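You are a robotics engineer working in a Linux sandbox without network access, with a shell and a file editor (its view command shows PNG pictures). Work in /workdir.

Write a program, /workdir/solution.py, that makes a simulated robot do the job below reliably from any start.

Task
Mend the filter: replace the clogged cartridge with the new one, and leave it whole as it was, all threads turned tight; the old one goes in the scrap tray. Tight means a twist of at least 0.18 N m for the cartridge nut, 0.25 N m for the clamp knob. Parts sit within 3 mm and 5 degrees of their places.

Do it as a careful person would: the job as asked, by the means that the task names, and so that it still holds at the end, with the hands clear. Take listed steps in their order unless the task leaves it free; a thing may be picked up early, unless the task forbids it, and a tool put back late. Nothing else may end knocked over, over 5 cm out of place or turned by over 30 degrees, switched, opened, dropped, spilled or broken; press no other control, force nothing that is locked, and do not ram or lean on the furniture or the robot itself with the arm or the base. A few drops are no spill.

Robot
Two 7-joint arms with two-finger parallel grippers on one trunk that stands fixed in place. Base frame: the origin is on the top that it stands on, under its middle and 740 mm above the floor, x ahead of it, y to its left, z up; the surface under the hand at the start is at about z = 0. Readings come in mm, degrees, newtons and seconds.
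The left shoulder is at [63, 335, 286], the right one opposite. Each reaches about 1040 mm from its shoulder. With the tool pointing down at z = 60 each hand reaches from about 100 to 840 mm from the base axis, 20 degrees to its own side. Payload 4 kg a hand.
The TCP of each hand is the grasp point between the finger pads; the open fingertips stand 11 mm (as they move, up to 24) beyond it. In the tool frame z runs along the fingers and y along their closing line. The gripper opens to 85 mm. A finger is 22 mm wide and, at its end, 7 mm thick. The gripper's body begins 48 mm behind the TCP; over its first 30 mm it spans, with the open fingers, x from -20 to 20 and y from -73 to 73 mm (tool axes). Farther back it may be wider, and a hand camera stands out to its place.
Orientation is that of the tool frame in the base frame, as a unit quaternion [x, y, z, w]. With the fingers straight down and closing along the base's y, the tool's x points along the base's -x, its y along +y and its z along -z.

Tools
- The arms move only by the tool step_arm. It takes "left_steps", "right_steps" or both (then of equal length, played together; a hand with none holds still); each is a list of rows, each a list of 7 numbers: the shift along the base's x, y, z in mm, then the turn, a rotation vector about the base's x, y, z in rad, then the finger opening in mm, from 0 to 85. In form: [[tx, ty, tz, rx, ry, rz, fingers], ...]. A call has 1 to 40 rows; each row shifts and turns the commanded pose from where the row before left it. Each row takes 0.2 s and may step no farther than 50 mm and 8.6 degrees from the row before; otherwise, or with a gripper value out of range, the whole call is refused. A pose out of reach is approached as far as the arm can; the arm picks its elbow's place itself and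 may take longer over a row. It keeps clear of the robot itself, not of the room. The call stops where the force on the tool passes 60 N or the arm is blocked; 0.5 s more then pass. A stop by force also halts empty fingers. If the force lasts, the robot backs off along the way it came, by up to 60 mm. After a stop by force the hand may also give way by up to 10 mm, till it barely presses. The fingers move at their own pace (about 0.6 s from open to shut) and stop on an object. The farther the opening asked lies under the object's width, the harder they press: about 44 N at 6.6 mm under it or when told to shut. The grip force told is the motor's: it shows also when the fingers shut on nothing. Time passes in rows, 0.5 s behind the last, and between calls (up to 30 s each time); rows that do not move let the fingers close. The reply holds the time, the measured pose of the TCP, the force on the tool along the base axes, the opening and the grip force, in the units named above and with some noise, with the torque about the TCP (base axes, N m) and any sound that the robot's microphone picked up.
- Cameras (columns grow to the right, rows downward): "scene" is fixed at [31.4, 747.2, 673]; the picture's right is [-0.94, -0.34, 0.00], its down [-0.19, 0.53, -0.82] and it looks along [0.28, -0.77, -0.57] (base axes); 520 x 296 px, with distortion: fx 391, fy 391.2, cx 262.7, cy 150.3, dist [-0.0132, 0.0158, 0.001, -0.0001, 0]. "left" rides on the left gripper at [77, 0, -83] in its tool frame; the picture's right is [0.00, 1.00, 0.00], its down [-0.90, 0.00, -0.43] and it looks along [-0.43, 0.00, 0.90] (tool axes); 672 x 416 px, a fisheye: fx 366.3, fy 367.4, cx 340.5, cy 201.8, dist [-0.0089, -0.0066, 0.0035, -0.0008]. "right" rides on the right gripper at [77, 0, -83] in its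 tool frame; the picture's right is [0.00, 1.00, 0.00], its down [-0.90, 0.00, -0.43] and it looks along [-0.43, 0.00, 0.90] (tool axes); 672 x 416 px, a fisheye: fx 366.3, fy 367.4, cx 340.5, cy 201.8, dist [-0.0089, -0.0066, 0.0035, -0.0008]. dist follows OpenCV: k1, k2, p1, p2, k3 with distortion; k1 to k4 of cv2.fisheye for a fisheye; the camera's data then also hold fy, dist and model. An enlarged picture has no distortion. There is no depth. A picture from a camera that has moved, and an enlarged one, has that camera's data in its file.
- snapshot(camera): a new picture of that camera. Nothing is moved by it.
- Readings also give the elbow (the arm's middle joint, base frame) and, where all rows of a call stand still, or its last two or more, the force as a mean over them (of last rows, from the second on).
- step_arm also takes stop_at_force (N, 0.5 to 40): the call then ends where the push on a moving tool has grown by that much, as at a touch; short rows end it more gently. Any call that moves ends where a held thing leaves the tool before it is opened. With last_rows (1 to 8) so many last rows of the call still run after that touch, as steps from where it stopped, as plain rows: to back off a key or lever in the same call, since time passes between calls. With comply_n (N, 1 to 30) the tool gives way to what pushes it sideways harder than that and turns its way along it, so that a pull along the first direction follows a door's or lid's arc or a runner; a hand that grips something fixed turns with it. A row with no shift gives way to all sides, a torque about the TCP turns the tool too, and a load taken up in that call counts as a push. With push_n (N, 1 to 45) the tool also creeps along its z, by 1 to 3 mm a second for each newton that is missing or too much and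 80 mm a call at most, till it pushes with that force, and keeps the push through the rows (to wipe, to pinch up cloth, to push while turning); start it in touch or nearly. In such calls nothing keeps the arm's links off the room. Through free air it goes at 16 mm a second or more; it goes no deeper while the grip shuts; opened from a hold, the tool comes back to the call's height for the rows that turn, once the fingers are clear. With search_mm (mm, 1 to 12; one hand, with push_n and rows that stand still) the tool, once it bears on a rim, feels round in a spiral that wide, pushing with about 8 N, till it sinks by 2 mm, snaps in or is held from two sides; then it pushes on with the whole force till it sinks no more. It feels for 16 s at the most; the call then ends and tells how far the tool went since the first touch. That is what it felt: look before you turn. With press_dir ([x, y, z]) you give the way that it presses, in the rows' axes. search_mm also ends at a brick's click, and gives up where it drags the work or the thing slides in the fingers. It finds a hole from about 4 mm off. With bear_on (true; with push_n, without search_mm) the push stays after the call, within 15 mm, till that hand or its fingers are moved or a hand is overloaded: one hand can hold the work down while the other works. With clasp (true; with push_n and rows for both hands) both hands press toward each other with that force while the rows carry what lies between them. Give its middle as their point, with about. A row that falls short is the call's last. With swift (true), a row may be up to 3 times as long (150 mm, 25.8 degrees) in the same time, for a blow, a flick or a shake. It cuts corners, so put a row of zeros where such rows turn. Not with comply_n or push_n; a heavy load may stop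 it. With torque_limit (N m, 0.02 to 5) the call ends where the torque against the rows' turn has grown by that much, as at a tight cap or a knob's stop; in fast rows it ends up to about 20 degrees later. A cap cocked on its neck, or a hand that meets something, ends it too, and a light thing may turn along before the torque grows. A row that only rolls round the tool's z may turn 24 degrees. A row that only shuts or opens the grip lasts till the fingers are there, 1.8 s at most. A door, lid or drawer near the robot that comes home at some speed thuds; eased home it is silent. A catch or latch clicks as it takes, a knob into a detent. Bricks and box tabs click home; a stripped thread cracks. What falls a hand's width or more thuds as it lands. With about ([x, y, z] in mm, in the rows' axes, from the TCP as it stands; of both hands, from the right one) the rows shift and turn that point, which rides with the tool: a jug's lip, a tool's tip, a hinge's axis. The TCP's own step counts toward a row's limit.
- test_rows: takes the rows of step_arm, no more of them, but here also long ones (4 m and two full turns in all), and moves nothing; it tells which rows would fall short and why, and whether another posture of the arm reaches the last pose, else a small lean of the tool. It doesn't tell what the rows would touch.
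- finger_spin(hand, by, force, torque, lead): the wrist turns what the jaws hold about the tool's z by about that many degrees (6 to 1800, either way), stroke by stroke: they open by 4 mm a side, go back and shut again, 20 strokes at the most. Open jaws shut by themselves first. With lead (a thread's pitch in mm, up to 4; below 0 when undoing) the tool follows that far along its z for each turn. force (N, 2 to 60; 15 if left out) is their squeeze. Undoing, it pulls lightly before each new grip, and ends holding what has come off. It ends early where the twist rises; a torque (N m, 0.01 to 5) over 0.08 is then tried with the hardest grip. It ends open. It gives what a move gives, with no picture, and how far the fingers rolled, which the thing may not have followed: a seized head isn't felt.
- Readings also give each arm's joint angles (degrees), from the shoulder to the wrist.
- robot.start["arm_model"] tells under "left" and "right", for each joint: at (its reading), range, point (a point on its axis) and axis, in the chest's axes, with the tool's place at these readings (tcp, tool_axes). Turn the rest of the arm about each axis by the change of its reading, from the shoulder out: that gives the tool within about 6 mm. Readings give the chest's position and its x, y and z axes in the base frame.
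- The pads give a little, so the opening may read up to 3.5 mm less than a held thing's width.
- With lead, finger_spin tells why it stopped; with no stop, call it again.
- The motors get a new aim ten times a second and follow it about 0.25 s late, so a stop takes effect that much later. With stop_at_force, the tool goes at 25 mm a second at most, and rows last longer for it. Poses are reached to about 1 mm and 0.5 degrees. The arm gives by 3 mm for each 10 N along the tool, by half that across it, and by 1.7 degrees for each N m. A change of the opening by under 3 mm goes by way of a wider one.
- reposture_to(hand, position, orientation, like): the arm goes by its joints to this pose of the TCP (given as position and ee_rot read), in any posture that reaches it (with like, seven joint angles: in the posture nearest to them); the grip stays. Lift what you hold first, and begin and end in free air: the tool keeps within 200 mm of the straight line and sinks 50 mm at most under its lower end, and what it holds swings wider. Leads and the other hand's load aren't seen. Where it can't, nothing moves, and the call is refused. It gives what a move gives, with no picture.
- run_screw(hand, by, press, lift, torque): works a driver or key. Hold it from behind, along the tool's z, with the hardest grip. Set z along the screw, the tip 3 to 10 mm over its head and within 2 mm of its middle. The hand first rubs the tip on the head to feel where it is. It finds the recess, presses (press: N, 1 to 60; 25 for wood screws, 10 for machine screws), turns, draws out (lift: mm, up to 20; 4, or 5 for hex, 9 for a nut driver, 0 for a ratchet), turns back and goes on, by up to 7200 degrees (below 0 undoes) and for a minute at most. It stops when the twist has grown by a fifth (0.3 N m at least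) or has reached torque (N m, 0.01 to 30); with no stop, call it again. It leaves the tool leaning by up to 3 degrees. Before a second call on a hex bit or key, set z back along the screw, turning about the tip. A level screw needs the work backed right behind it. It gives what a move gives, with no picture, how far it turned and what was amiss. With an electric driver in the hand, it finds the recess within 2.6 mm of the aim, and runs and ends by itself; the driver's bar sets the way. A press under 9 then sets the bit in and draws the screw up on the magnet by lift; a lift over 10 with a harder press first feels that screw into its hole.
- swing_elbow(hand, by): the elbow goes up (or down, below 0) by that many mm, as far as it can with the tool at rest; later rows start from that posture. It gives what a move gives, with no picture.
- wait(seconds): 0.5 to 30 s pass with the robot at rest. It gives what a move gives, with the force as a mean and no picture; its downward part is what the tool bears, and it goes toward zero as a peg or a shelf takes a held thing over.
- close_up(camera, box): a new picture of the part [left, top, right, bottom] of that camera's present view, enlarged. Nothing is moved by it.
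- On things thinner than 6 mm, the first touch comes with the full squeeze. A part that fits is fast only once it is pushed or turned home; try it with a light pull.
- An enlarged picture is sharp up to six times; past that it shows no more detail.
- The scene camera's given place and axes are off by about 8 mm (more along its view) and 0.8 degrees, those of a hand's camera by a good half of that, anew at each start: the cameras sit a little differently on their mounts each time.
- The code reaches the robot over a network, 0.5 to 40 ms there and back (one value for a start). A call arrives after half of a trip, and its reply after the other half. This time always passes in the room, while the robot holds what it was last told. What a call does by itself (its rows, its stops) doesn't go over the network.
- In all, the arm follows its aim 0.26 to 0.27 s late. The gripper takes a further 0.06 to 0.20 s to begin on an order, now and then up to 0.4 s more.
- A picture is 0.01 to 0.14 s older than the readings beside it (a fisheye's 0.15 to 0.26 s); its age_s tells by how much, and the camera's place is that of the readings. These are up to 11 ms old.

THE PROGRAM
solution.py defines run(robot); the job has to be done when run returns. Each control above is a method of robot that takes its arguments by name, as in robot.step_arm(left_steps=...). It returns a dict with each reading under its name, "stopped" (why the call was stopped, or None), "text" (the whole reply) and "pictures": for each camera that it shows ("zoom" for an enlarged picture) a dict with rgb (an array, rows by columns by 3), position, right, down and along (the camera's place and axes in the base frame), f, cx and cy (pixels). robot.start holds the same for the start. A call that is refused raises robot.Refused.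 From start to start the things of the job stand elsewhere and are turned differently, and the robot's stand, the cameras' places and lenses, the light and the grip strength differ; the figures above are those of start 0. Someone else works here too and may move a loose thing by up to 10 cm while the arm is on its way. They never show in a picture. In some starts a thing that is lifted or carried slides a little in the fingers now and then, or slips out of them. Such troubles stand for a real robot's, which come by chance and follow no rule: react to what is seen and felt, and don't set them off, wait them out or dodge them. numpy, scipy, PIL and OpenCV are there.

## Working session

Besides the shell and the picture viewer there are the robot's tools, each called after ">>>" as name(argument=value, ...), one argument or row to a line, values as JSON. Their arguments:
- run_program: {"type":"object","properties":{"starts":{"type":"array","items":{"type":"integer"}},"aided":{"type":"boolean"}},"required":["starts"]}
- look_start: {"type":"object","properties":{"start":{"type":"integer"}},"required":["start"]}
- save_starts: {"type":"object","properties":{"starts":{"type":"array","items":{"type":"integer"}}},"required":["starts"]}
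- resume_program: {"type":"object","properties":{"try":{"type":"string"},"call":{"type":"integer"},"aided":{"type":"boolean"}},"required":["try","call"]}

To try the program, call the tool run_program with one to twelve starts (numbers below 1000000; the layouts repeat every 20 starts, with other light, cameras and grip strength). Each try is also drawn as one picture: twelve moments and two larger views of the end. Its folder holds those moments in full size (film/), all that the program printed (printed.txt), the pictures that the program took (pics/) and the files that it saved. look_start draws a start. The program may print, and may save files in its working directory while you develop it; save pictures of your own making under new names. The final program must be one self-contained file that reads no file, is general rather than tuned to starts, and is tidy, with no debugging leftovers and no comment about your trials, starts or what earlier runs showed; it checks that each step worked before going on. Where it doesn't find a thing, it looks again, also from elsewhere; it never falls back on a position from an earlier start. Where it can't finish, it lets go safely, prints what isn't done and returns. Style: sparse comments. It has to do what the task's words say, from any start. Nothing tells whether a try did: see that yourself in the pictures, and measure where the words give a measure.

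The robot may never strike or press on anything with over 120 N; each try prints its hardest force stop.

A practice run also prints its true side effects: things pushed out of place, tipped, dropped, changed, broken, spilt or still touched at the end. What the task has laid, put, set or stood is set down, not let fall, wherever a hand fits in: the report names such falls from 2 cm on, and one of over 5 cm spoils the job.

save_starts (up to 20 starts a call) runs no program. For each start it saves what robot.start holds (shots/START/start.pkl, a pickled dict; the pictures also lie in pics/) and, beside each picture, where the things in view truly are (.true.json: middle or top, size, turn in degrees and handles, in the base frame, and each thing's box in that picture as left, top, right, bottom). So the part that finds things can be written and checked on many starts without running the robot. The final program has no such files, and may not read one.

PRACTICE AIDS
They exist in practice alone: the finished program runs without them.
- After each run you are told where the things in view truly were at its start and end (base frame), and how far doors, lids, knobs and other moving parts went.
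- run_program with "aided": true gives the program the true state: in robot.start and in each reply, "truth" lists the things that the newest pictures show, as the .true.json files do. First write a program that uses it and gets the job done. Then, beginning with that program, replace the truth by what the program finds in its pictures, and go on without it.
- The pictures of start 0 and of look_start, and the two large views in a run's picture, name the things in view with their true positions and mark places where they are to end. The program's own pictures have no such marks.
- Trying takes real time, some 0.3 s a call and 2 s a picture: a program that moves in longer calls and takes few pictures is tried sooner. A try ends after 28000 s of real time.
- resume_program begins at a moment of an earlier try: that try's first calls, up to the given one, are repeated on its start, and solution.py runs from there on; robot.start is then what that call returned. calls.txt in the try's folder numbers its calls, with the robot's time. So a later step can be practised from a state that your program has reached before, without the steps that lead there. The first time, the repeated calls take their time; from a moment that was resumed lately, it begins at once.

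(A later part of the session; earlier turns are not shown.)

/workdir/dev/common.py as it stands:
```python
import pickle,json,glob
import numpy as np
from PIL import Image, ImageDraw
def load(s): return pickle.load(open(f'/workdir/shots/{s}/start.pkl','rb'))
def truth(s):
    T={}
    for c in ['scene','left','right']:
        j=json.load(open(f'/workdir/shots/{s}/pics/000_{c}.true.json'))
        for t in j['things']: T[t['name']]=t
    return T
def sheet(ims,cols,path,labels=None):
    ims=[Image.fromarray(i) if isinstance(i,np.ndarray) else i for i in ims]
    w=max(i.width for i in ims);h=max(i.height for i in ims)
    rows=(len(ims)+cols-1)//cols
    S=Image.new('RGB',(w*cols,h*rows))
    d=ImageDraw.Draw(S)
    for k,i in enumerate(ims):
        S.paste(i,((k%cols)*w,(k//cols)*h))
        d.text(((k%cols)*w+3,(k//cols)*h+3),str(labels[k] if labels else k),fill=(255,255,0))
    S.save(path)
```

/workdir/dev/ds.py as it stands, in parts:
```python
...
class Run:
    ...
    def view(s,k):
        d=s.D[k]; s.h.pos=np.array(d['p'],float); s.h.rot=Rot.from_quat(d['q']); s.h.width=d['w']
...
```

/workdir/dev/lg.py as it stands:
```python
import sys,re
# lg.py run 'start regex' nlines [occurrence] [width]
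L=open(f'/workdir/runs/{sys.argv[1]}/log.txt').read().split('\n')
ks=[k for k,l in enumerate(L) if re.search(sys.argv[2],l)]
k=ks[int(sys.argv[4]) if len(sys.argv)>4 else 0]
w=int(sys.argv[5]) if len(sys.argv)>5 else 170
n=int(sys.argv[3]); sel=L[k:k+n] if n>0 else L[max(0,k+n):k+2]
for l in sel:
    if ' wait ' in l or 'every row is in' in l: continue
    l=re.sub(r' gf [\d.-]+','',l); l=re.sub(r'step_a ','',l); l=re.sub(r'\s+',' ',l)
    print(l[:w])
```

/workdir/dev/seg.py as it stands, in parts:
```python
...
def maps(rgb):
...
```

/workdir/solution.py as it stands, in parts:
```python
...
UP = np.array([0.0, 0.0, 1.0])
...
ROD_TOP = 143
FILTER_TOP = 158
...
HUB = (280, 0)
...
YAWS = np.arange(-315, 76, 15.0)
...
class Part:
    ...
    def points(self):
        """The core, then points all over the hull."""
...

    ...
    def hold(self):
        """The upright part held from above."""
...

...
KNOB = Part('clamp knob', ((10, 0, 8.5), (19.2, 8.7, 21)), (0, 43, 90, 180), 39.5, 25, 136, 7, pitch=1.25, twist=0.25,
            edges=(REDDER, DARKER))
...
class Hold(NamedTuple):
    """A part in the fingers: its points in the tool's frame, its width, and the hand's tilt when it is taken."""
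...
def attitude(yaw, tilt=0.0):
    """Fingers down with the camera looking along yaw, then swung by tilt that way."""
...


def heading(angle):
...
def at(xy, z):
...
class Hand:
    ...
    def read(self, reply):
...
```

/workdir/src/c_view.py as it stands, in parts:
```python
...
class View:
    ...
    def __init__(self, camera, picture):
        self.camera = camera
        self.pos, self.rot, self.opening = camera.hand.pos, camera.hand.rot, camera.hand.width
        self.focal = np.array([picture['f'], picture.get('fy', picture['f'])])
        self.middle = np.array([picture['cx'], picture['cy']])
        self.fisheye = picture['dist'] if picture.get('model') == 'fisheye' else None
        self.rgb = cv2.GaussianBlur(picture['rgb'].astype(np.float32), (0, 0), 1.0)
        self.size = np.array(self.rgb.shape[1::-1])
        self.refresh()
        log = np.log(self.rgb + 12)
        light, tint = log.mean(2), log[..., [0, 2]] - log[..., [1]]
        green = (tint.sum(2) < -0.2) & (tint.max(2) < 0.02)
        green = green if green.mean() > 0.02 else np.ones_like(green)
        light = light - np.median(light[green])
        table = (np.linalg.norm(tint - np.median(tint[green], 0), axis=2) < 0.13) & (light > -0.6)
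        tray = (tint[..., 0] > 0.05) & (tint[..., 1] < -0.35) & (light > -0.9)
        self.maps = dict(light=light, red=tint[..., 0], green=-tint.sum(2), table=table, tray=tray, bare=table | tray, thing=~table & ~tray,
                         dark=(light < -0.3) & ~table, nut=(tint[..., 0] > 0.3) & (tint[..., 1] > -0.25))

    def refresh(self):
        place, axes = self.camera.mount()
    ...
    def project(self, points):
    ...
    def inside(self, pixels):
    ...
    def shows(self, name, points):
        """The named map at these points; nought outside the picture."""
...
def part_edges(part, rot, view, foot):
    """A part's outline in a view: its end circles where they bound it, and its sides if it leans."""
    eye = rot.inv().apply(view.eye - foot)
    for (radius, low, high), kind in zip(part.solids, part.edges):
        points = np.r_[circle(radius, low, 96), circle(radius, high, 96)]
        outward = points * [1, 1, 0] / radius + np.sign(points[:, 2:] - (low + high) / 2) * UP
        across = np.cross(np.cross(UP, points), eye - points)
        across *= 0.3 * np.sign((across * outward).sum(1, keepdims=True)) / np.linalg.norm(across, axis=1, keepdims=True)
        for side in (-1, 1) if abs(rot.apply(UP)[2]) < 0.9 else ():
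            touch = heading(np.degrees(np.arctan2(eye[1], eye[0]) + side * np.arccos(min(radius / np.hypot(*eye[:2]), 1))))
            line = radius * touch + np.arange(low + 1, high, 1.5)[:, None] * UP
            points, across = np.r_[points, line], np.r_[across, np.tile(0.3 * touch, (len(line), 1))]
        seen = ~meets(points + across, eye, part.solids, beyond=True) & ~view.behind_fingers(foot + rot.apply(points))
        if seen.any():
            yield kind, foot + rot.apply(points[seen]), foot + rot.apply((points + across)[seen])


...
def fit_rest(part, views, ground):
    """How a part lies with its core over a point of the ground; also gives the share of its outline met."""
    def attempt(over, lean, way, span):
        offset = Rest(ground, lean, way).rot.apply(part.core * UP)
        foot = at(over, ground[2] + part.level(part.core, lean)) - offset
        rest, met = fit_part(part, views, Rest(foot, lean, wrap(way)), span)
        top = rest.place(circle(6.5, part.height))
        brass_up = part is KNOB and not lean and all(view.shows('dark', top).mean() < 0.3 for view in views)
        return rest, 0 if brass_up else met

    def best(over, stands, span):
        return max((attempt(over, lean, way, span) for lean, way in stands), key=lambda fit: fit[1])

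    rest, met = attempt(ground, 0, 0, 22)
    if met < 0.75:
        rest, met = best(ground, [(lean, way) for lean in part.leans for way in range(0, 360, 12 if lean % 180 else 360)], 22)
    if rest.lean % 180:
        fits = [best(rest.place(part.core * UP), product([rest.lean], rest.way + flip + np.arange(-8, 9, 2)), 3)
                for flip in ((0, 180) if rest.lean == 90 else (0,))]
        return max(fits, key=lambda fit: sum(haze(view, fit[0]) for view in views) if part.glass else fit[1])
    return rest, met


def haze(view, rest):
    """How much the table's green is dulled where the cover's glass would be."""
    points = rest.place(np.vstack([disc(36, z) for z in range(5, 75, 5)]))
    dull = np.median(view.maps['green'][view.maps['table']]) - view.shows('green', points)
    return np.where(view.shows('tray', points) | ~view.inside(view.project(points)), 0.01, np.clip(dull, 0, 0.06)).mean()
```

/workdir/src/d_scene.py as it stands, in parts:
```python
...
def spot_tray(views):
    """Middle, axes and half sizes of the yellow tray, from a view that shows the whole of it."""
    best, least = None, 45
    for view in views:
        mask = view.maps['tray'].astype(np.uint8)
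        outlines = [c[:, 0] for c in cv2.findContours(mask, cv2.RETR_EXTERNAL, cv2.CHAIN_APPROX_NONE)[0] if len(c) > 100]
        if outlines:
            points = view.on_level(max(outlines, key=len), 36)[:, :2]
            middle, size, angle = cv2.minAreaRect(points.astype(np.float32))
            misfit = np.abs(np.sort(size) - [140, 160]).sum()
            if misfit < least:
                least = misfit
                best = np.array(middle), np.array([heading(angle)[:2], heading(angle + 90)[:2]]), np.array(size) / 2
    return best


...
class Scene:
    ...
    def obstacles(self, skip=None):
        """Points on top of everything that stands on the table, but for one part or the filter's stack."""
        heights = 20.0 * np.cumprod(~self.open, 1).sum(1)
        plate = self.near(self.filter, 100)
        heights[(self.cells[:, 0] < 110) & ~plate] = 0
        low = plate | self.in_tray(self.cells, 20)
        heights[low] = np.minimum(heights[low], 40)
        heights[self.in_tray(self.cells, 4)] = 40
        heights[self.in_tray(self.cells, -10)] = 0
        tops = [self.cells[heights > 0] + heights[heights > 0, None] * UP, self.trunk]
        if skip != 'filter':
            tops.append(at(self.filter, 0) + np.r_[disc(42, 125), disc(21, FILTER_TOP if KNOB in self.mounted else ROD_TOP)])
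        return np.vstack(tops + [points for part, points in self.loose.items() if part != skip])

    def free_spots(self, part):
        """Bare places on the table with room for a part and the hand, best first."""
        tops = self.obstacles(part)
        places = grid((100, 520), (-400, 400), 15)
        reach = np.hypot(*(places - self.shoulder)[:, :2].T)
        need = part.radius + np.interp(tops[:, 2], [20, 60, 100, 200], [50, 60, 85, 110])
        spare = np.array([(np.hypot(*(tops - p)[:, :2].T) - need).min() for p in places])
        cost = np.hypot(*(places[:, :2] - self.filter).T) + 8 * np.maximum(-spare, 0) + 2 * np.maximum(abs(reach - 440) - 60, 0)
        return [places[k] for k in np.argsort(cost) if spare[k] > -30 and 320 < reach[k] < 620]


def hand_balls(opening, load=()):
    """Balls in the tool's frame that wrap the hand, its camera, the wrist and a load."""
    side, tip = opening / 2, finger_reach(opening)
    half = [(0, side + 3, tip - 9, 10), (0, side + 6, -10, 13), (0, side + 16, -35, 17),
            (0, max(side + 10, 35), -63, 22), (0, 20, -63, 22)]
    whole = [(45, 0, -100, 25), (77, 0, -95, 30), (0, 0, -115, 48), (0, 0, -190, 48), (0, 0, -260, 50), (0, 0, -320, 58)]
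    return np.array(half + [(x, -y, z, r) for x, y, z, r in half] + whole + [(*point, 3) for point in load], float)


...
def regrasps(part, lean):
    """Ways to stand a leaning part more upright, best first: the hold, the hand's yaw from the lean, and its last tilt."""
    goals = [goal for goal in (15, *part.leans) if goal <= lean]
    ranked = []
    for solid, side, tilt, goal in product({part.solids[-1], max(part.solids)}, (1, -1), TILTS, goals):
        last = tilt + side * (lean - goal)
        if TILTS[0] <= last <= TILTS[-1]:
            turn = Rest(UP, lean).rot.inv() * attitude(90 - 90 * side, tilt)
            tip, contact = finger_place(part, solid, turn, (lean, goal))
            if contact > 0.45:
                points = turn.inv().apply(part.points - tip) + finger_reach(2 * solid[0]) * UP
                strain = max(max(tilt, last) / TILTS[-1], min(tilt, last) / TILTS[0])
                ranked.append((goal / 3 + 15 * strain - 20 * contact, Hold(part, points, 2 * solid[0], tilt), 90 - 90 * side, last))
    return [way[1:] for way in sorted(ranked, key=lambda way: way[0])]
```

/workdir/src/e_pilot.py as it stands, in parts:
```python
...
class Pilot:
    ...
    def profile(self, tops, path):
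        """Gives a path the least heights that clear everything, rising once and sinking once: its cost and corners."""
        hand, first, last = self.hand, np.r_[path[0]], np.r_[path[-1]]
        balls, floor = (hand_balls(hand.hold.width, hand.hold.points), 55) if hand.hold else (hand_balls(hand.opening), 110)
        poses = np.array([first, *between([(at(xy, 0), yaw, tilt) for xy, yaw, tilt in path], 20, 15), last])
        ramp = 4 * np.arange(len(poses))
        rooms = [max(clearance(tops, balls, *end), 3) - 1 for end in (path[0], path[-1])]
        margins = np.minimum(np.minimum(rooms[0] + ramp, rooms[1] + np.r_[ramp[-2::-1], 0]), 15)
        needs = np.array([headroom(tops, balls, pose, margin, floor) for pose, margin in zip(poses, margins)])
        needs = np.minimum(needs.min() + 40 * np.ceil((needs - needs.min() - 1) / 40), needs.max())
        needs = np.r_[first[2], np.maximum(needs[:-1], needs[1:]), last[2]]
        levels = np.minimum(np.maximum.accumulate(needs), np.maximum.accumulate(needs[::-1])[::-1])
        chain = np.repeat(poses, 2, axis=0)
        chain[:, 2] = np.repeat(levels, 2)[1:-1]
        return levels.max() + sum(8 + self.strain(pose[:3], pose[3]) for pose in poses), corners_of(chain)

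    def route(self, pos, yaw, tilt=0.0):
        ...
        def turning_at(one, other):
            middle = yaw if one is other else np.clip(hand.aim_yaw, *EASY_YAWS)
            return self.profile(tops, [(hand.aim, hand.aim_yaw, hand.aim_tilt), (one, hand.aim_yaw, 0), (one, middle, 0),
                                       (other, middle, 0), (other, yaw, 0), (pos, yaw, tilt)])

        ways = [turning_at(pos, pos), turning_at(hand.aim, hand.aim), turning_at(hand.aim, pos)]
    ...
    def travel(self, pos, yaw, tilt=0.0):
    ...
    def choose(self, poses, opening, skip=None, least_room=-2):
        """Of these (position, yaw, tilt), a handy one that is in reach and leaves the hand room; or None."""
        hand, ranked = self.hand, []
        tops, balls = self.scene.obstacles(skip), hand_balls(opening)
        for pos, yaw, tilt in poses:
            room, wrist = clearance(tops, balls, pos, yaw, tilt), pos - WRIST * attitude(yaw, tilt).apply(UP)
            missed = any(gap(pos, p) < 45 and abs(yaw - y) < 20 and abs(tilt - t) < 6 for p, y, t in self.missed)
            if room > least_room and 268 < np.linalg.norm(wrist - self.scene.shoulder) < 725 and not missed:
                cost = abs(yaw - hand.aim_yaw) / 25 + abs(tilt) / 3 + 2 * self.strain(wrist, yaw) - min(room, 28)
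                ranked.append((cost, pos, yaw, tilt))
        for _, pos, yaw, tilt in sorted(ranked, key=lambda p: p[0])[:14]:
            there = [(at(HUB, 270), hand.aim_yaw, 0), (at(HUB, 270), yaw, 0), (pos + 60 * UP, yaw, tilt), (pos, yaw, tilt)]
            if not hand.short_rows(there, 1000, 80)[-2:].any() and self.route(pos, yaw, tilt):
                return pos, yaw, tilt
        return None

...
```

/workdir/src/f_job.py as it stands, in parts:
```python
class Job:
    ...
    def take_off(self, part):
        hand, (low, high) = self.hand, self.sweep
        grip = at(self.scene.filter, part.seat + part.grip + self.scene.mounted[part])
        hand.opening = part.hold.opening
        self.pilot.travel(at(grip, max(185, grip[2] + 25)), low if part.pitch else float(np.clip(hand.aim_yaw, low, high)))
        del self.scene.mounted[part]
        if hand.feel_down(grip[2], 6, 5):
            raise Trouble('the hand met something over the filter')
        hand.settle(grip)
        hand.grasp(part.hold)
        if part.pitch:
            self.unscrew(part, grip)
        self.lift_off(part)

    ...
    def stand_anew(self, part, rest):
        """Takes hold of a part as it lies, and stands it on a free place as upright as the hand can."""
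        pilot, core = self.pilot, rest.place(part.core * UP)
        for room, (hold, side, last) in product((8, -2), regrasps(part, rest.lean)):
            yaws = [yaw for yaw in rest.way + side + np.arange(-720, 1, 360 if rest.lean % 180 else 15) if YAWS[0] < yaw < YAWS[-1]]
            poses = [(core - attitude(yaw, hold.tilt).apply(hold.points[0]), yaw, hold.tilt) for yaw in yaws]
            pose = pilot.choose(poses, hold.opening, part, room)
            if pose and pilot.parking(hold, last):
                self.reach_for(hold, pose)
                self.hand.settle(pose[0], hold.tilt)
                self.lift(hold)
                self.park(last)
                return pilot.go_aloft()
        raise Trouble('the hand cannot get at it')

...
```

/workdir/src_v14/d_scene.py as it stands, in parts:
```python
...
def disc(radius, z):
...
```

```bash
cd /workdir && python - <<'EOF'
def sub(p,*pairs):
    s=open(p).read()
    for a,b in pairs:
        assert s.count(a)==1,(p,a,s.count(a))
        s=s.replace(a,b)
    open(p,'w').write(s)
sub('src/c_view.py',
("""        self.maps = dict(light=light, red=tint[..., 0], green=-tint.sum(2), table=table, tray=tray, bare=table | tray, thing=~table & ~tray,
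                         dark=(light < -0.3) & ~table, nut=(tint[..., 0] > 0.3) & (tint[..., 1] > -0.25))
""","""        self.maps = dict(light=light, red=tint[..., 0], green=-tint.sum(2), table=table, tray=tray,
                         bare=table | tray, thing=~table & ~tray, dark=(light < -0.3) & ~table,
                         nut=(tint[..., 0] > 0.3) & (tint[..., 1] > -0.25))
"""),
("""        across *= 0.3 * np.sign((across * outward).sum(1, keepdims=True)) / np.linalg.norm(across, axis=1, keepdims=True)
""","""        across *= 0.3 * (np.sign((across * outward).sum(1)) / np.linalg.norm(across, axis=1))[:, None]
"""),
("""            touch = heading(np.degrees(np.arctan2(eye[1], eye[0]) + side * np.arccos(min(radius / np.hypot(*eye[:2]), 1))))
""","""            half = np.arccos(min(radius / np.hypot(*eye[:2]), 1))
            touch = heading(np.degrees(np.arctan2(eye[1], eye[0]) + side * half))
"""),
("""        rest, met = best(ground, [(lean, way) for lean in part.leans for way in range(0, 360, 12 if lean % 180 else 360)], 22)
""","""        stands = [(lean, way) for lean in part.leans for way in range(0, 360, 12 if lean % 180 else 360)]
        rest, met = best(ground, stands, 22)
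"""),
("""    return np.where(view.shows('tray', points) | ~view.inside(view.project(points)), 0.01, np.clip(dull, 0, 0.06)).mean()
""","""    unknown = view.shows('tray', points) | ~view.inside(view.project(points))
    return np.where(unknown, 0.01, np.clip(dull, 0, 0.06)).mean()
"""))
sub('src/d_scene.py',
("""        mask = view.maps['tray'].astype(np.uint8)
        outlines = [c[:, 0] for c in cv2.findContours(mask, cv2.RETR_EXTERNAL, cv2.CHAIN_APPROX_NONE)[0] if len(c) > 100]
""","""        contours, _ = cv2.findContours(view.maps['tray'].astype(np.uint8), cv2.RETR_EXTERNAL, cv2.CHAIN_APPROX_NONE)
        outlines = [contour[:, 0] for contour in contours if len(contour) > 100]
"""),
("""            tops.append(at(self.filter, 0) + np.r_[disc(42, 125), disc(21, FILTER_TOP if KNOB in self.mounted else ROD_TOP)])
""","""            top = FILTER_TOP if KNOB in self.mounted else ROD_TOP
            tops.append(at(self.filter, 0) + np.r_[disc(42, 125), disc(21, top)])
"""),
("""        cost = np.hypot(*(places[:, :2] - self.filter).T) + 8 * np.maximum(-spare, 0) + 2 * np.maximum(abs(reach - 440) - 60, 0)
""","""        stretch = np.maximum(abs(reach - 440) - 60, 0)
        cost = np.hypot(*(places[:, :2] - self.filter).T) + 8 * np.maximum(-spare, 0) + 2 * stretch
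"""),
("""    whole = [(45, 0, -100, 25), (77, 0, -95, 30), (0, 0, -115, 48), (0, 0, -190, 48), (0, 0, -260, 50), (0, 0, -320, 58)]
    return np.array(half + [(x, -y, z, r) for x, y, z, r in half] + whole + [(*point, 3) for point in load], float)
""","""    other = [(x, -y, z, r) for x, y, z, r in half]
    camera = [(45, 0, -100, 25), (77, 0, -95, 30)]
    wrist = [(0, 0, -115, 48), (0, 0, -190, 48), (0, 0, -260, 50), (0, 0, -320, 58)]
    return np.array(half + other + camera + wrist + [(*point, 3) for point in load], float)
"""),
('''"""Ways to stand a leaning part more upright, best first: the hold, the hand's yaw from the lean, and its last tilt."""''',
 '''"""Ways to stand a leaning part more upright, best first: the hold, its yaw from the lean, and its last tilt."""'''),
("""                ranked.append((goal / 3 + 15 * strain - 20 * contact, Hold(part, points, 2 * solid[0], tilt), 90 - 90 * side, last))
""","""                cost = goal / 3 + 15 * strain - 20 * contact
                ranked.append((cost, Hold(part, points, 2 * solid[0], tilt), 90 - 90 * side, last))
"""))
sub('src/e_pilot.py',
("""        balls, floor = (hand_balls(hand.hold.width, hand.hold.points), 55) if hand.hold else (hand_balls(hand.opening), 110)
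""","""        balls = hand_balls(hand.hold.width, hand.hold.points) if hand.hold else hand_balls(hand.opening)
        floor = 55 if hand.hold else 110
"""),
("""            return self.profile(tops, [(hand.aim, hand.aim_yaw, hand.aim_tilt), (one, hand.aim_yaw, 0), (one, middle, 0),
                                       (other, middle, 0), (other, yaw, 0), (pos, yaw, tilt)])
""","""            return self.profile(tops, [(hand.aim, hand.aim_yaw, hand.aim_tilt), (one, hand.aim_yaw, 0),
                                       (one, middle, 0), (other, middle, 0), (other, yaw, 0), (pos, yaw, tilt)])
"""),
("""            there = [(at(HUB, 270), hand.aim_yaw, 0), (at(HUB, 270), yaw, 0), (pos + 60 * UP, yaw, tilt), (pos, yaw, tilt)]
""","""            there = [(at(HUB, 270), hand.aim_yaw, 0), (at(HUB, 270), yaw, 0),
                     (pos + 60 * UP, yaw, tilt), (pos, yaw, tilt)]
"""))
sub('src/f_job.py',
("""        self.pilot.travel(at(grip, max(185, grip[2] + 25)), low if part.pitch else float(np.clip(hand.aim_yaw, low, high)))
""","""        yaw = low if part.pitch else float(np.clip(hand.aim_yaw, low, high))
        self.pilot.travel(at(grip, max(185, grip[2] + 25)), yaw)
"""),
("""            yaws = [yaw for yaw in rest.way + side + np.arange(-720, 1, 360 if rest.lean % 180 else 15) if YAWS[0] < yaw < YAWS[-1]]
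            poses = [(core - attitude(yaw, hold.tilt).apply(hold.points[0]), yaw, hold.tilt) for yaw in yaws]
""","""            yaws = rest.way + side + np.arange(-720, 1, 360 if rest.lean % 180 else 15)
            poses = [(core - attitude(yaw, hold.tilt).apply(hold.points[0]), yaw, hold.tilt)
                     for yaw in yaws if YAWS[0] < yaw < YAWS[-1]]
"""))
EOF
awk 'length>120{print FILENAME":"FNR": "length}' src/*.py; cat src/[a-f]_*.py dev/hooks.py dev/x_slip.py > solution.py && python -c "import solution"
```

```text
(no output)
```

>>> run_program(
  starts=[0,6,9,13],
  aided=true,
)

```text
start 0: the program ran to its end; ended at 1630 s after 1277 calls; force stops 0; side effects: none; picture: runs/024_start0/film.png
truly, at the start (base frame, mm): new cartridge middle [217.0, 23.0, 28.0], turned 171.0 degrees; filter cover middle [285.0, 200.0, 85.0], turned -90.0 degrees; cartridge nut middle [285.0, 200.0, 98.0], turned -90.0 degrees; clamp knob middle [285.0, 200.0, 147.0], turned -90.0 degrees; clogged cartridge middle [285.0, 200.0, 62.0], turned -90.0 degrees; scrap top [328.0, -177.0, 4.0], turned -64.0 degrees; scrap tray middle [328.0, -177.0, 20.0], turned -64.0 degrees; leaflet middle [583.0, 206.0, 133.0], turned -83.0 degrees
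truly, at the end (base frame, mm): new cartridge middle [285.0, 201.0, 62.0], turned -61.0 degrees; filter cover middle [285.0, 200.0, 85.0], turned -83.0 degrees; cartridge nut middle [285.0, 200.0, 98.0], turned 79.0 degrees; clamp knob middle [285.0, 200.0, 147.0], turned 105.0 degrees; clogged cartridge middle [331.0, -176.0, 32.0], turned -90.0 degrees; scrap top [328.0, -177.0, 4.0], turned -64.0 degrees; scrap tray middle [328.0, -177.0, 20.0], turned -64.0 degrees
DROP new cartridge tilt 90 [187.0, -78.0, 27.0]
new cartridge: dropped on purpose
DROP cartridge nut tilt 0 [184.0, 18.0, 9.0]
cartridge nut: dropped on purpose
DROP cartridge nut tilt 180 [229.0, -23.0, 9.0]
cartridge nut: dropped on purpose
DROP cover tilt 0 [303.0, 4.0, 51.0]
cover: dropped on purpose
DROP cover tilt 0 [239.0, 45.0, 51.0]
cover: dropped on purpose
DROP cover tilt 0 [232.0, 66.0, 51.0]
cover: dropped on purpose
DROP clamp knob tilt 90 [320.0, 16.0, 20.0]
clamp knob: dropped on purpose
The filter is mended.
t 1630.0 cpu 129

start 6: the program ran to its end; ended at 2818 s after 2109 calls; force stops 0; side effects: none; picture: runs/024_start6/film.png
truly, at the start (base frame, mm): new cartridge middle [357.0, 65.0, 28.0], turned 178.0 degrees; filter cover middle [285.0, 200.0, 85.0], turned -90.0 degrees; cartridge nut middle [285.0, 200.0, 98.0], turned -90.0 degrees; clamp knob middle [285.0, 200.0, 147.0], turned -90.0 degrees; clogged cartridge middle [285.0, 200.0, 62.0], turned -90.0 degrees; scrap top [178.0, -110.0, 4.0], turned -107.0 degrees; leaflet middle [563.0, 243.0, 133.0], turned -100.0 degrees; scrap tray middle [178.0, -110.0, 20.0], turned -107.0 degrees
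truly, at the end (base frame, mm): new cartridge middle [284.0, 201.0, 62.0], turned -38.0 degrees; filter cover middle [231.0, 17.0, 40.0], turned -163.0 degrees; cartridge nut middle [285.0, 200.0, 98.0], turned 36.0 degrees; clamp knob middle [145.0, 140.0, 11.0], turned -79.0 degrees; clogged cartridge middle [192.0, -96.0, 32.0], turned -59.0 degrees; scrap top [179.0, -105.0, 4.0], turned -106.0 degrees; scrap tray middle [179.0, -105.0, 20.0], turned -106.0 degrees
DROP new cartridge tilt 90 [483.0, -148.0, 27.0]
new cartridge: dropped on purpose
new cartridge: it is nowhere to be seen
DROP cartridge nut tilt 0 [355.0, -54.0, 9.0]
cartridge nut: dropped on purpose
DROP cartridge nut tilt 0 [355.0, -54.0, 9.0]
cartridge nut: dropped on purpose
DROP cartridge nut tilt 0 [355.0, -54.0, 9.0]
cartridge nut: dropped on purpose
DROP cover tilt 0 [372.0, -55.0, 51.0]
cover: dropped on purpose
DROP cover tilt 90 [231.0, 17.0, 40.0]
cover: dropped on purpose
cover: the hand met something on its way down
cover: the hand met something on its way down
cover: the hand met something on its way down
cover: it is nowhere to be seen
cover: it is nowhere to be seen
cover: it is nowhere to be seen
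cover: it is nowhere to be seen
Stopped: the cover keeps giving trouble. Not done: fit the cover, fit the clamp knob
t 2817.6 cpu 556

start 9: the program ran to its end; ended at 2193 s after 1779 calls; force stops 0; side effects: none; picture: runs/024_start9/film.png
truly, at the start (base frame, mm): new cartridge middle [231.0, 91.0, 28.0], turned 87.0 degrees; filter cover middle [185.0, 250.0, 85.0], turned -90.0 degrees; cartridge nut middle [185.0, 250.0, 98.0], turned -90.0 degrees; clamp knob middle [185.0, 250.0, 147.0], turned -90.0 degrees; clogged cartridge middle [185.0, 250.0, 62.0], turned -90.0 degrees; scrap top [153.0, -38.0, 4.0], turned -97.0 degrees; leaflet middle [463.0, 262.0, 133.0], turned -86.0 degrees; scrap tray middle [153.0, -38.0, 20.0], turned -97.0 degrees
truly, at the end (base frame, mm): new cartridge middle [185.0, 251.0, 62.0], turned -111.0 degrees; filter cover middle [185.0, 251.0, 85.0], turned -95.0 degrees; cartridge nut middle [185.0, 250.0, 98.0], turned 114.0 degrees; clamp knob middle [185.0, 250.0, 147.0], turned -35.0 degrees; clogged cartridge middle [164.0, -38.0, 32.0], turned -90.0 degrees; scrap top [153.0, -38.0, 4.0], turned -97.0 degrees; scrap tray middle [153.0, -38.0, 20.0], turned -97.0 degrees
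DROP new cartridge tilt 90 [294.0, 87.0, 27.0]
new cartridge: dropped on purpose
new cartridge: it is nowhere to be seen
DROP cartridge nut tilt 0 [299.0, 104.0, 9.0]
cartridge nut: dropped on purpose
DROP cartridge nut tilt 0 [218.0, 104.0, 9.0]
cartridge nut: dropped on purpose
DROP cartridge nut tilt 0 [276.0, 111.0, 9.0]
cartridge nut: dropped on purpose
DROP cover tilt 0 [377.0, -141.0, 51.0]
cover: dropped on purpose
DROP cover tilt 0 [334.0, -54.0, 51.0]
cover: dropped on purpose
DROP cover tilt 0 [318.0, -56.0, 51.0]
cover: dropped on purpose
DROP clamp knob tilt 180 [357.0, 92.0, 11.0]
clamp knob: dropped on purpose
The filter is mended.
t 2193.4 cpu 246

start 13: the program ran to its end; ended at 582 s after 1238 calls; force stops 0; side effects: none; picture: runs/024_start13/film.png
truly, at the start (base frame, mm): new cartridge middle [155.0, 120.0, 28.0], turned -174.0 degrees; filter cover middle [235.0, 250.0, 85.0], turned -90.0 degrees; cartridge nut middle [235.0, 250.0, 98.0], turned -90.0 degrees; clamp knob middle [235.0, 250.0, 147.0], turned -90.0 degrees; clogged cartridge middle [235.0, 250.0, 62.0], turned -90.0 degrees; scrap top [257.0, -122.0, 4.0], turned -55.0 degrees; scrap tray middle [257.0, -122.0, 20.0], turned -55.0 degrees; leaflet middle [599.0, 253.0, 133.0], turned -94.0 degrees
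truly, at the end (base frame, mm): new cartridge middle [66.0, 162.0, 27.0], turned -112.0 degrees; filter cover middle [355.0, 63.0, 51.0], turned -105.0 degrees; cartridge nut middle [204.0, 20.0, 9.0], turned -94.0 degrees; clamp knob middle [264.0, 93.0, 11.0], turned -48.0 degrees; clogged cartridge middle [257.0, -126.0, 32.0], turned -90.0 degrees; scrap top [257.0, -122.0, 4.0], turned -55.0 degrees; scrap tray middle [257.0, -122.0, 20.0], turned -55.0 degrees
new cartridge: it is no longer where it was
DROP new cartridge tilt 90 [66.0, 162.0, 27.0]
new cartridge: dropped on purpose
new cartridge: the arm has no way up
new cartridge: the arm has no way up
new cartridge: the arm has no way up
new cartridge: the arm has no way up
new cartridge: the arm has no way up
new cartridge: the arm has no way up
new cartridge: the arm has no way up
Stopped: the new cartridge keeps giving trouble. Not done: fit the new cartridge, fit the cartridge nut, fit the cover, fit the clamp knob
t 578.8 cpu 59
```

```bash
cd /workdir && python dev/lg.py 024_start13 'drop new' -14 0 260; python dev/lg.py 024_start13 'drop new' 14 0 220
```

```text
 # route [ 82.39 148.74 96.94] -195.0 = (([125.42 215.87 128.26] -210.0 0.0) ([ 82.39 148.74 128.26] -210.0 0.0) ([ 82.39 148.74 128.26] -195.0 0.0) ([ 82.39 148.74 128.26] -195.0 -65.0) ([ 82.39 148.74 96.94] -195.0 -65.0))
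 # choose (([ 85.76 156.88 96.94] -210. = ([ 82.39 148.74 96.94] -195.0 -65.0)
 # route [ 82.39 148.74 96.94] -195.0 = (([125.42 215.87 128.26] -210.0 0.0) ([ 82.39 148.74 128.26] -210.0 0.0) ([ 82.39 148.74 128.26] -195.0 0.0) ([ 82.39 148.74 128.26] -195.0 -65.0) ([ 82.39 148.74 96.94] -195.0 -65.0))
359 2 511.2 p [125.1, 215.0, 127.9] yaw 150.5 F [-0.5, 0.5, -1.3] T 0.02 w 53.9
360 5 512.9 p [82.4, 149.6, 128.8] yaw 150.5 F [0.5, 0.0, -0.1] T 0.0 w 53.9
361 1 513.6 p [82.8, 149.1, 128.7] yaw 165.2 F [0.3, -0.2, 0.2] T -0.01 w 53.9
362 9 518.7 p [82.7, 149.9, 128.2] yaw 165.1 F [-0.1, 0.1, -0.8] T -0.01 w 53.9
363 2 519.6 p [83.8, 149.9, 97.2] yaw 165.0 F [-0.3, -0.1, -0.5] T -0.01 w 53.9
364 4 521.0 p [35.6, 161.5, 97.0] yaw 165.0 F [0.1, -0.4, -0.1] T 0.0 w 62.1 right hand out of reach, approached as far as the arm can: row 4 (row 4: the arm would meet the robot's body; short by 10.0 mm and 0.0 degrees)
368 snapshot 23 drop new cartridge [([66.0, 162.0, 27.0], 90)]
 ! fit dropped on purpose
368 snapshot 23 drop new cartridge [([66.0, 162.0, 27.0], 90)]
 ! fit dropped on purpose
 > let_go 
369 1 525.2 p [35.6, 161.5, 96.9] yaw 165.0 F [0.16, 0.06, -0.08] T -0.01 w 78.1
370 2 525.9 p [35.6, 161.5, 96.9] yaw 165.0 F [0.6, -0.1, 0.4] T 0.03 w 78.1 right hand out of reach, approached as far as the arm can: row 1 (row 1: the arm would meet the robot's body; short by 22.0 mm and 0.0 degrees)
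371 1 526.7 p [35.6, 161.5, 97.0] yaw 165.0 F [0.4, -0.3, 0.9] T 0.03 w 78.1 right hand out of reach, approached as far as the arm can: row 1 (row 1: the arm would meet the robot's body; short by 44.0 mm and 0.0 degrees)
372 test_rows right hand would fall short: row 1 (row 1: the arm would meet the robot's body; short by 26.0 mm and 0.0 degrees; another posture of the arm reaches t
373 test_rows right hand would fall short: row 1 (row 1: the arm would meet the robot's body; short by 26.0 mm and 0.0 degrees; another posture of the arm reaches t
374 test_rows right hand would fall short: row 1 (row 1: the arm would meet the robot's body; short by 26.0 mm and 0.0 degrees; another posture of the arm reaches t
375 test_rows right hand would fall short: row 1 (row 1: the arm would meet the robot's body; short by 26.0 mm and 0.0 degrees; another posture of the arm reaches t
376 test_rows right hand would fall short: row 1 (row 1: the arm would meet the robot's body; short by 26.0 mm and 0.0 degrees; another posture of the arm reaches t
377 test_rows right hand would fall short: row 1 (row 1: the arm would meet the robot's body; short by 26.0 mm and 0.0 degrees; another posture of the arm reaches t
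378 test_rows right hand would fall short: row 1 (row 1: the arm would meet the robot's body; short by 26.0 mm and 0.0 degrees; another posture of the arm reaches t
379 test_rows right hand would fall short: row 1 (row 1: the arm would meet the robot's body; short by 26.0 mm and 0.0 degrees; another posture of the arm reaches t
```

```bash
cd /workdir && awk '/drop cover/{c++} c>=2' runs/024_start6/log.txt | grep -vE 'test_rows|# route| wait |step_a|reposture|repost' | cut -c1-230 | head -70
```

```text
1231 snapshot 114 drop cover [([231.0, 17.0, 40.0], 90)]
  ! fit dropped on purpose
  > let_go 
  > fit cover
  > locate cover
  > height_on_filter cover
1241 close_up 115 height_on_filter cover [([231.0, 17.0, 40.0], 90)]
1244 close_up 116 height_on_filter cover [([231.0, 17.0, 40.0], 90)]
  # fit_part cover (([285.21 199.86  18.9 ] 0.0 0.0) 0.23)
  # fit_part cover (([284.92 200.59  52.24] 0.0 0.0) 0.1)
  # height_on_filter cover = None
1253 snapshot 117 locate cover [([231.0, 17.0, 40.0], 90)]
1256 snapshot 118 locate cover [([231.0, 17.0, 40.0], 90)]
1259 snapshot 119 locate cover [([231.0, 17.0, 40.0], 90)]
1262 snapshot 120 locate cover [([231.0, 17.0, 40.0], 90)]
  # spot_part cover (v v v v) (0 90 141) = ((1.0 [146. 136.   0.]) (0.82 [242. -20.   0.]) (0.46 [ 206. -110.    0.]) (0.45 [  98. -140.    0.]) (0.39 [ 170. -110.    0.]) (0.28 [ 44. -38.   0.]) (0.24 [38. 40.  0.]) (0.24 [284. 2
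  > inspect cover [242. -20.   0.]
  # choose (([242. -20. 200.] -300.0 0) ( = ([242. -20. 200.] 0.0 0)
1269 close_up 121 inspect cover [([231.0, 17.0, 40.0], 90)]
  # choose (([242. -20. 200.] -285.0 0) ( = ([242. -20. 200.] -75.0 0)
1275 close_up 122 inspect cover [([231.0, 17.0, 40.0], 90)]
  # fit_rest cover (v v) [242. -20.   0.] = (([214.62  65.74  40.  ] 90 -72) 0.92)
  # inspect cover [242. -20.   0.] = ([214.62  65.74  40.  ] 90 -72)
  # locate cover = ([214.62  65.74  40.  ] 90 -72)
  > stand_anew cover ([214.62  65.74  40.  ] 90 -72)
  # choose (([247.99 -36.97  53.8 ] -252  = ([247.99 -36.97  53.8 ] -252 30.0)
  # choose (([313.57   6.67 107.99] -75.0 = ([313.57   6.67 107.99] -75.0 -60.0)
  > reach_for [cover w36 t30.0] ([247.99 -36.97  53.8 ] -252 30.0)
  ! reach_for the hand met something on its way down
  ! stand_anew the hand met something on its way down
  ! fit the hand met something on its way down
  > let_go 
  > fit cover
  > locate cover
  > inspect cover [243.74 -23.9   40.  ]
  # choose (([243.74 -23.9  200.  ] -300. = ([243.74 -23.9  200.  ] 0.0 0)
1303 close_up 123 inspect cover [([231.0, 17.0, 40.0], 90)]
  # choose (([243.74 -23.9  200.  ] -285. = ([243.74 -23.9  200.  ] -75.0 0)
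1309 close_up 124 inspect cover [([231.0, 17.0, 40.0], 90)]
  # fit_rest cover (v v) [243.74 -23.9    0 = (([214.24  65.86  40.  ] 90 -72) 0.88)
  # inspect cover [243.74 -23.9   40.  ] = ([214.24  65.86  40.  ] 90 -72)
  # locate cover = ([214.24  65.86  40.  ] 90 -72)
  > stand_anew cover ([214.24  65.86  40.  ] 90 -72)
  # choose (([247.61 -36.85  53.8 ] -252  = ([247.61 -36.85  53.8 ] -252 30.0)
  # choose (([313.57   6.67 107.99] -75.0 = ([313.57   6.67 107.99] -75.0 -60.0)
  > reach_for [cover w36 t30.0] ([247.61 -36.85  53.8 ] -252 30.0)
  ! reach_for the hand met something on its way down
  ! stand_anew the hand met something on its way down
  ! fit the hand met something on its way down
  > let_go 
  > fit cover
  > locate cover
  > inspect cover [243.37 -23.78  40.  ]
  # choose (([243.37 -23.78 200.  ] -300. = ([243.37 -23.78 200.  ] 0.0 0)
1337 close_up 125 inspect cover [([231.0, 17.0, 40.0], 90)]
  # choose (([243.37 -23.78 200.  ] -285. = ([243.37 -23.78 200.  ] -75.0 0)
1343 close_up 126 inspect cover [([231.0, 17.0, 40.0], 90)]
  # fit_rest cover (v v) [243.37 -23.78   0 = (([217.47  67.16  40.  ] 90 -74) 0.86)
  # inspect cover [243.37 -23.78  40.  ] = ([217.47  67.16  40.  ] 90 -74)
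  # locate cover = ([217.47  67.16  40.  ] 90 -74)
  > stand_anew cover ([217.47  67.16  40.  ] 90 -74)
  # choose (([247.23 -36.64  53.8 ] -254  = ([247.23 -36.64  53.8 ] -254 30.0)
  # choose (([313.57   6.67 107.99] -75.0 = ([313.57   6.67 107.99] -75.0 -60.0)
  > reach_for [cover w36 t30.0] ([247.23 -36.64  53.8 ] -254 30.0)
  ! reach_for the hand met something on its way down
  ! stand_anew the hand met something on its way down
  ! fit the hand met something on its way down
  > let_go 
  > fit cover
  > locate cover
```

```bash
cd /workdir && awk '/drop cover/{c++} c>=2' runs/024_start6/log.txt | grep -vE 'test_rows' | sed -n '/> reach_for/,/> fit cover/p' | cut -c1-250 | head -22; awk '/drop cover/{c++} c>=2' runs/024_start6/log.txt | grep -E '# (spot_part|inspect|fit_rest|locate)|> inspect|! ' | cut -c1-200 | sed -n '19,50p'; python dev/ds.py 024_start6 '#114|#121|#122' 3 1500 2>&1 | tail -1; cat dev/ds.py
```

```text
  > reach_for [cover w36 t30.0] ([247.99 -36.97  53.8 ] -252 30.0)
  # route [254.17 -55.99  88.44] -252 30 = (([242.   -20.   128.81] -75.0 0.0) ([242.   -20.   128.81] -252.0 0.0) ([248.09 -38.   128.81] -252.0 15.0) ([248.09 -38.   127.63] -252.0 15.0) ([254.17 -55.99 127.63] -252.0 30.0) ([254.17 -55.99  88.44] 
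1281 step_a 2 1678.8 p [240.8, -19.8, 128.3] yaw -74.7 F [0.3, -0.5, 0.1] T 0.01 w 64.6 gf 0.1
1282 step_a 8 1682.4 p [241.6, -20.7, 128.8] yaw 108.2 F [-0.1, 0.6, -0.3] T 0.0 w 64.6 gf 0.1
1283 step_a 2 1683.4 p [246.9, -38.9, 129.3] yaw 108.3 F [-0.5, -0.1, -0.1] T -0.01 w 64.6 gf 0.1
1284 step_a 1 1684.1 p [247.0, -38.5, 127.7] yaw 108.4 F [0.3, 0.0, -0.5] T 0.0 w 64.6 gf 0.0
1285 step_a 2 1685.1 p [252.9, -56.4, 127.5] yaw 108.1 F [0.6, -0.2, -0.2] T 0.03 w 64.6 gf 0.1
1286 step_a 1 1685.9 p [253.2, -57.0, 88.6] yaw 108.1 F [0.6, 0.8, -0.1] T -0.02 w 64.6 gf 0.0
1287 step_a 8 1688.2 p [248.5, -39.8, 60.1] yaw 108.2 F [0.1, -0.5, 2.1] T 0.05 w 64.6 gf 0.2 stopped in row 8 (right hand): the force on the tool changed by as much as was asked; the commanded pose now lies on the row's line, as far along as the too
  ! reach_for the hand met something on its way down
  ! stand_anew the hand met something on its way down
  ! fit the hand met something on its way down
  > let_go 
1288 step_a 1 1689.2 p [248.1, -40.2, 59.8] yaw 108.1 F [0.27, 0.0, 0.34] T -0.02 w 79.1 gf 0.2
1289 step_a 2 1690.1 p [254.6, -62.5, 98.0] yaw 108.0 F [0.8, -0.6, -0.2] T 0.0 w 79.1 gf 0.0
1290 step_a 1 1690.9 p [255.0, -63.0, 143.4] yaw 108.0 F [0.7, -0.8, -0.4] T 0.0 w 79.1 gf 0.0
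  # route [290. -90. 390.] -240.0 0.0 = (([290.   -90.   143.73] -252.0 0.0) ([290.   -90.   143.73] -240.0 0.0) ([290. -90. 390.] -240.0 0.0))
1292 step_a 4 1692.5 p [289.7, -90.7, 143.9] yaw 108.3 F [0.1, 0.2, -0.3] T -0.01 w 79.1 gf 0.1
1293 step_a 1 1693.3 p [289.5, -90.5, 143.4] yaw 120.3 F [-0.1, -0.2, -0.5] T 0.0 w 79.1 gf 0.1
1294 step_a 6 1695.0 p [289.0, -91.8, 388.9] yaw 120.1 F [0.0, 0.9, -0.9] T -0.05 w 79.1 gf 0.1
1295 repost 0 1706.5 p [290.1, -90.1, 389.5] yaw 0.0 F [0.4, -0.5, 1.0] T -0.01 w 79.1 gf 0.0
  > fit cover
  # inspect cover [243.37 -23.78  40.  ] = ([217.47  67.16  40.  ] 90 -74)
  # locate cover = ([217.47  67.16  40.  ] 90 -74)
  ! reach_for the hand met something on its way down
  ! stand_anew the hand met something on its way down
  ! fit the hand met something on its way down
  > inspect cover [243.44 -23.43  40.  ]
  # fit_rest cover (v v) [243.44 -23.43   0 = (([274.64  48.26  40.  ] 90 -108) 0.36)
  # spot_part cover (v v v v) (0 90 141) = ((0.96 [146. 136.   0.]) (0.71 [242. -26.   0.]) (0.49 [  98. -140.    0.]) (0.44 [ 206. -104.    0.]) (0.41 [170. -98.   0.]) (0.31 [ 44. -38.   0.]) (0.25 
  > inspect cover [242. -26.   0.]
  # fit_rest cover (v v) [242. -26.   0.] = (([271.47  49.02  40.  ] 90 -106) 0.42)
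  > inspect cover [  98. -140.    0.]
  # fit_rest cover (v v) [  98. -140.    4. = (([137.11 -50.45  44.  ] 90 -108) 0.31)
  > inspect cover [ 44. -38.   0.]
  # fit_rest cover (v v) [ 44. -38.   0.] = (([ 9.29 68.43 40.  ] 90 -80) 0.29)
  # spot_part cover (v v v v v v v v) (0 90  = ((1.0 [146. 142.   0.]) (0.77 [236. -26.   0.]) (0.48 [194. -74.   0.]) (0.42 [ 206. -110.    0.]) (0.37 [ 170. -104.    0.]) (0.28 [ 44. -38.   0.]) (0.
  > inspect cover [308. 136.   0.]
  # fit_rest cover (v v) [308. 136.   0.] = (([325.05 200.2   91.23] 141 -112) 0.31)
  > inspect cover [284. 208.   0.]
  # fit_rest cover (v v) [284. 208.   0.] = (([345.29 206.7   91.23] 141 -170) 0.38)
  > inspect cover [44. 22.  0.]
  # fit_rest cover (v v) [44. 22.  0.] = (([ 26.42 -75.68  40.  ] 90 84) 0.32)
  # spot_part cover (v v v v v v v v v v v v = ((1.0 [146. 142.   0.]) (0.76 [236. -26.   0.]) (0.49 [194. -74.   0.]) (0.4 [ 206. -110.    0.]) (0.37 [ 170. -104.    0.]) (0.31 [ 50. -26.   0.]) (0.2
  > inspect cover [260. 136.   0.]
  # fit_rest cover (v v) [260. 136.   0.] = (([341.8  207.45  40.  ] 90 -146) 0.33)
  > inspect cover [314. 256.   0.]
  # fit_rest cover (v v) [314. 256.   0.] = (([236.31 248.58  40.  ] 90 -2) 0.43)
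  > inspect cover [ -4. -44.   0.]
  # fit_rest cover (v v) [ -4. -44.   0.] = (([26.4  55.99 40.  ] 90 -116) 0.19)
  ! locate it is nowhere to be seen
  ! fit it is nowhere to be seen
  # spot_part cover (v v v v) (0 90 141) = ((1.0 [146. 136.   0.]) (0.75 [242. -20.   0.]) (0.45 [ 170. -104.    0.]) (0.43 [ 206. -104.    0.]) (0.29 [  92. -146.    0.]) (0.28 [ 38. -44.   0.]) (0.2
  > inspect cover [242. -20.   0.]
SyntaxError: '[' was never closed
import sys,time; sys.path.insert(0,'/workdir/dev')
from common import *
for f in sorted(glob.glob('/workdir/src/[a-f]_*.py')): exec(open(f).read())
NAMES={'knob':'clamp knob','cover':'filter cover','nut':'cartridge nut','clogged':'clogged cartridge','old':'clogged cartridge','new':'new cartridge'}
class Fake: pass
class Run:
    def __init__(s,name):
        P=pickle.load(open(f'/workdir/runs/{name}/data.pkl','rb')); s.D=P['data']; s.name=name; s.start=P['start']
        r=Fake(); r.start=P['start']; s.h=Hand(r); s.cam=Camera(s.h); s.cam.fix=s.D[-1]['fix']; s.axis=s.D[-1]['axis']
    def rgb(s,k): return cv2.imdecode(s.D[k]['pic']['rgb'],1)
    def view(s,k):
        d=s.D[k]; s.h.pos=np.array(d['p'],float); s.h.rot=Rot.from_quat(d['q']); s.h.width=d['w']
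        return View(s.cam,dict(d['pic'],rgb=s.rgb(k)))
    def true(s,k,name=None):
        d=s.D[k]; n=NAMES[name or next(w for w in d['tag'].split(' ') if w in NAMES)]
        return next((t for t in d['truth'] or [] if t['name']==n),None)
    def find(s,pat):
        import re
        if pat[0]=='#': return list(eval('np.r_['+pat[1:]+']'))
        return [k for k,d in enumerate(s.D) if re.search(pat,d['tag'])]
if __name__=='__main__':
    ims=[];labs=[]; w=int(sys.argv[4])
    for name in sys.argv[1].split(','):
        R=Run(name)
        for k in R.find(sys.argv[2]):
            im=Image.fromarray(R.rgb(k)); im.thumbnail((w,int(w*float(sys.argv[5]) if len(sys.argv)>5 else w)),Image.LANCZOS); ims.append(im); labs.append(f"{name[9:]}:{k} {R.D[k]['tag']}")
    sheet(ims,int(sys.argv[3]),'/workdir/view/a.png',labs)
```

```bash
cd /workdir && python dev/ds.py 024_start6 '#121,122,123,124,127,128' 3 500; python - <<'EOF'
import sys; sys.path.insert(0,'/workdir/dev')
import pickle
D=pickle.load(open('/workdir/runs/024_start6/data.pkl','rb'))['data']
for k in (121,123,125,127,128):
    print(k,D[k]['p'],[t for t in D[k]['truth'] if t['name'] in('filter cover','scrap tray')])
EOF
```

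```text
121 [240.  -19.9 199.3] [{'name': 'filter cover', 'centre': [231.0, 17.0, 40.0], 'size': [80.0, 80.0, 102.0], 'yaw': -163.0, 'tilt': 90, 'foot_top_z': [-11.0, 91.0]}, {'name': 'scrap tray', 'centre': [178.0, -110.0, 20.0], 'size': [140.0, 160.0, 40.0], 'yaw': -107.0, 'tilt': 0, 'foot_top_z': [0.0, 40.0]}]
123 [244.  -23.3 199.6] [{'name': 'filter cover', 'centre': [231.0, 17.0, 40.0], 'size': [80.0, 80.0, 102.0], 'yaw': -163.0, 'tilt': 90, 'foot_top_z': [-11.0, 91.0]}, {'name': 'scrap tray', 'centre': [179.0, -108.0, 20.0], 'size': [140.0, 160.0, 40.0], 'yaw': -106.0, 'tilt': 0, 'foot_top_z': [0.0, 40.0]}]
125 [242.2 -23.2 200.8] [{'name': 'filter cover', 'centre': [231.0, 17.0, 40.0], 'size': [80.0, 80.0, 102.0], 'yaw': -163.0, 'tilt': 90, 'foot_top_z': [-11.0, 91.0]}, {'name': 'scrap tray', 'centre': [179.0, -107.0, 20.0], 'size': [140.0, 160.0, 40.0], 'yaw': -106.0, 'tilt': 0, 'foot_top_z': [0.0, 40.0]}]
127 [243.9 -23.9 201.5] [{'name': 'filter cover', 'centre': [231.0, 17.0, 40.0], 'size': [80.0, 80.0, 102.0], 'yaw': -163.0, 'tilt': 90, 'foot_top_z': [-11.0, 91.0]}, {'name': 'scrap tray', 'centre': [179.0, -105.0, 20.0], 'size': [140.0, 160.0, 40.0], 'yaw': -106.0, 'tilt': 0, 'foot_top_z': [0.0, 40.0]}]
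128 [243.3 -23.7 200.9] [{'name': 'filter cover', 'centre': [231.0, 17.0, 40.0], 'size': [80.0, 80.0, 102.0], 'yaw': -163.0, 'tilt': 90, 'foot_top_z': [-11.0, 91.0]}, {'name': 'scrap tray', 'centre': [179.0, -105.0, 20.0], 'size': [140.0, 160.0, 40.0], 'yaw': -106.0, 'tilt': 0, 'foot_top_z': [0.0, 40.0]}]
```

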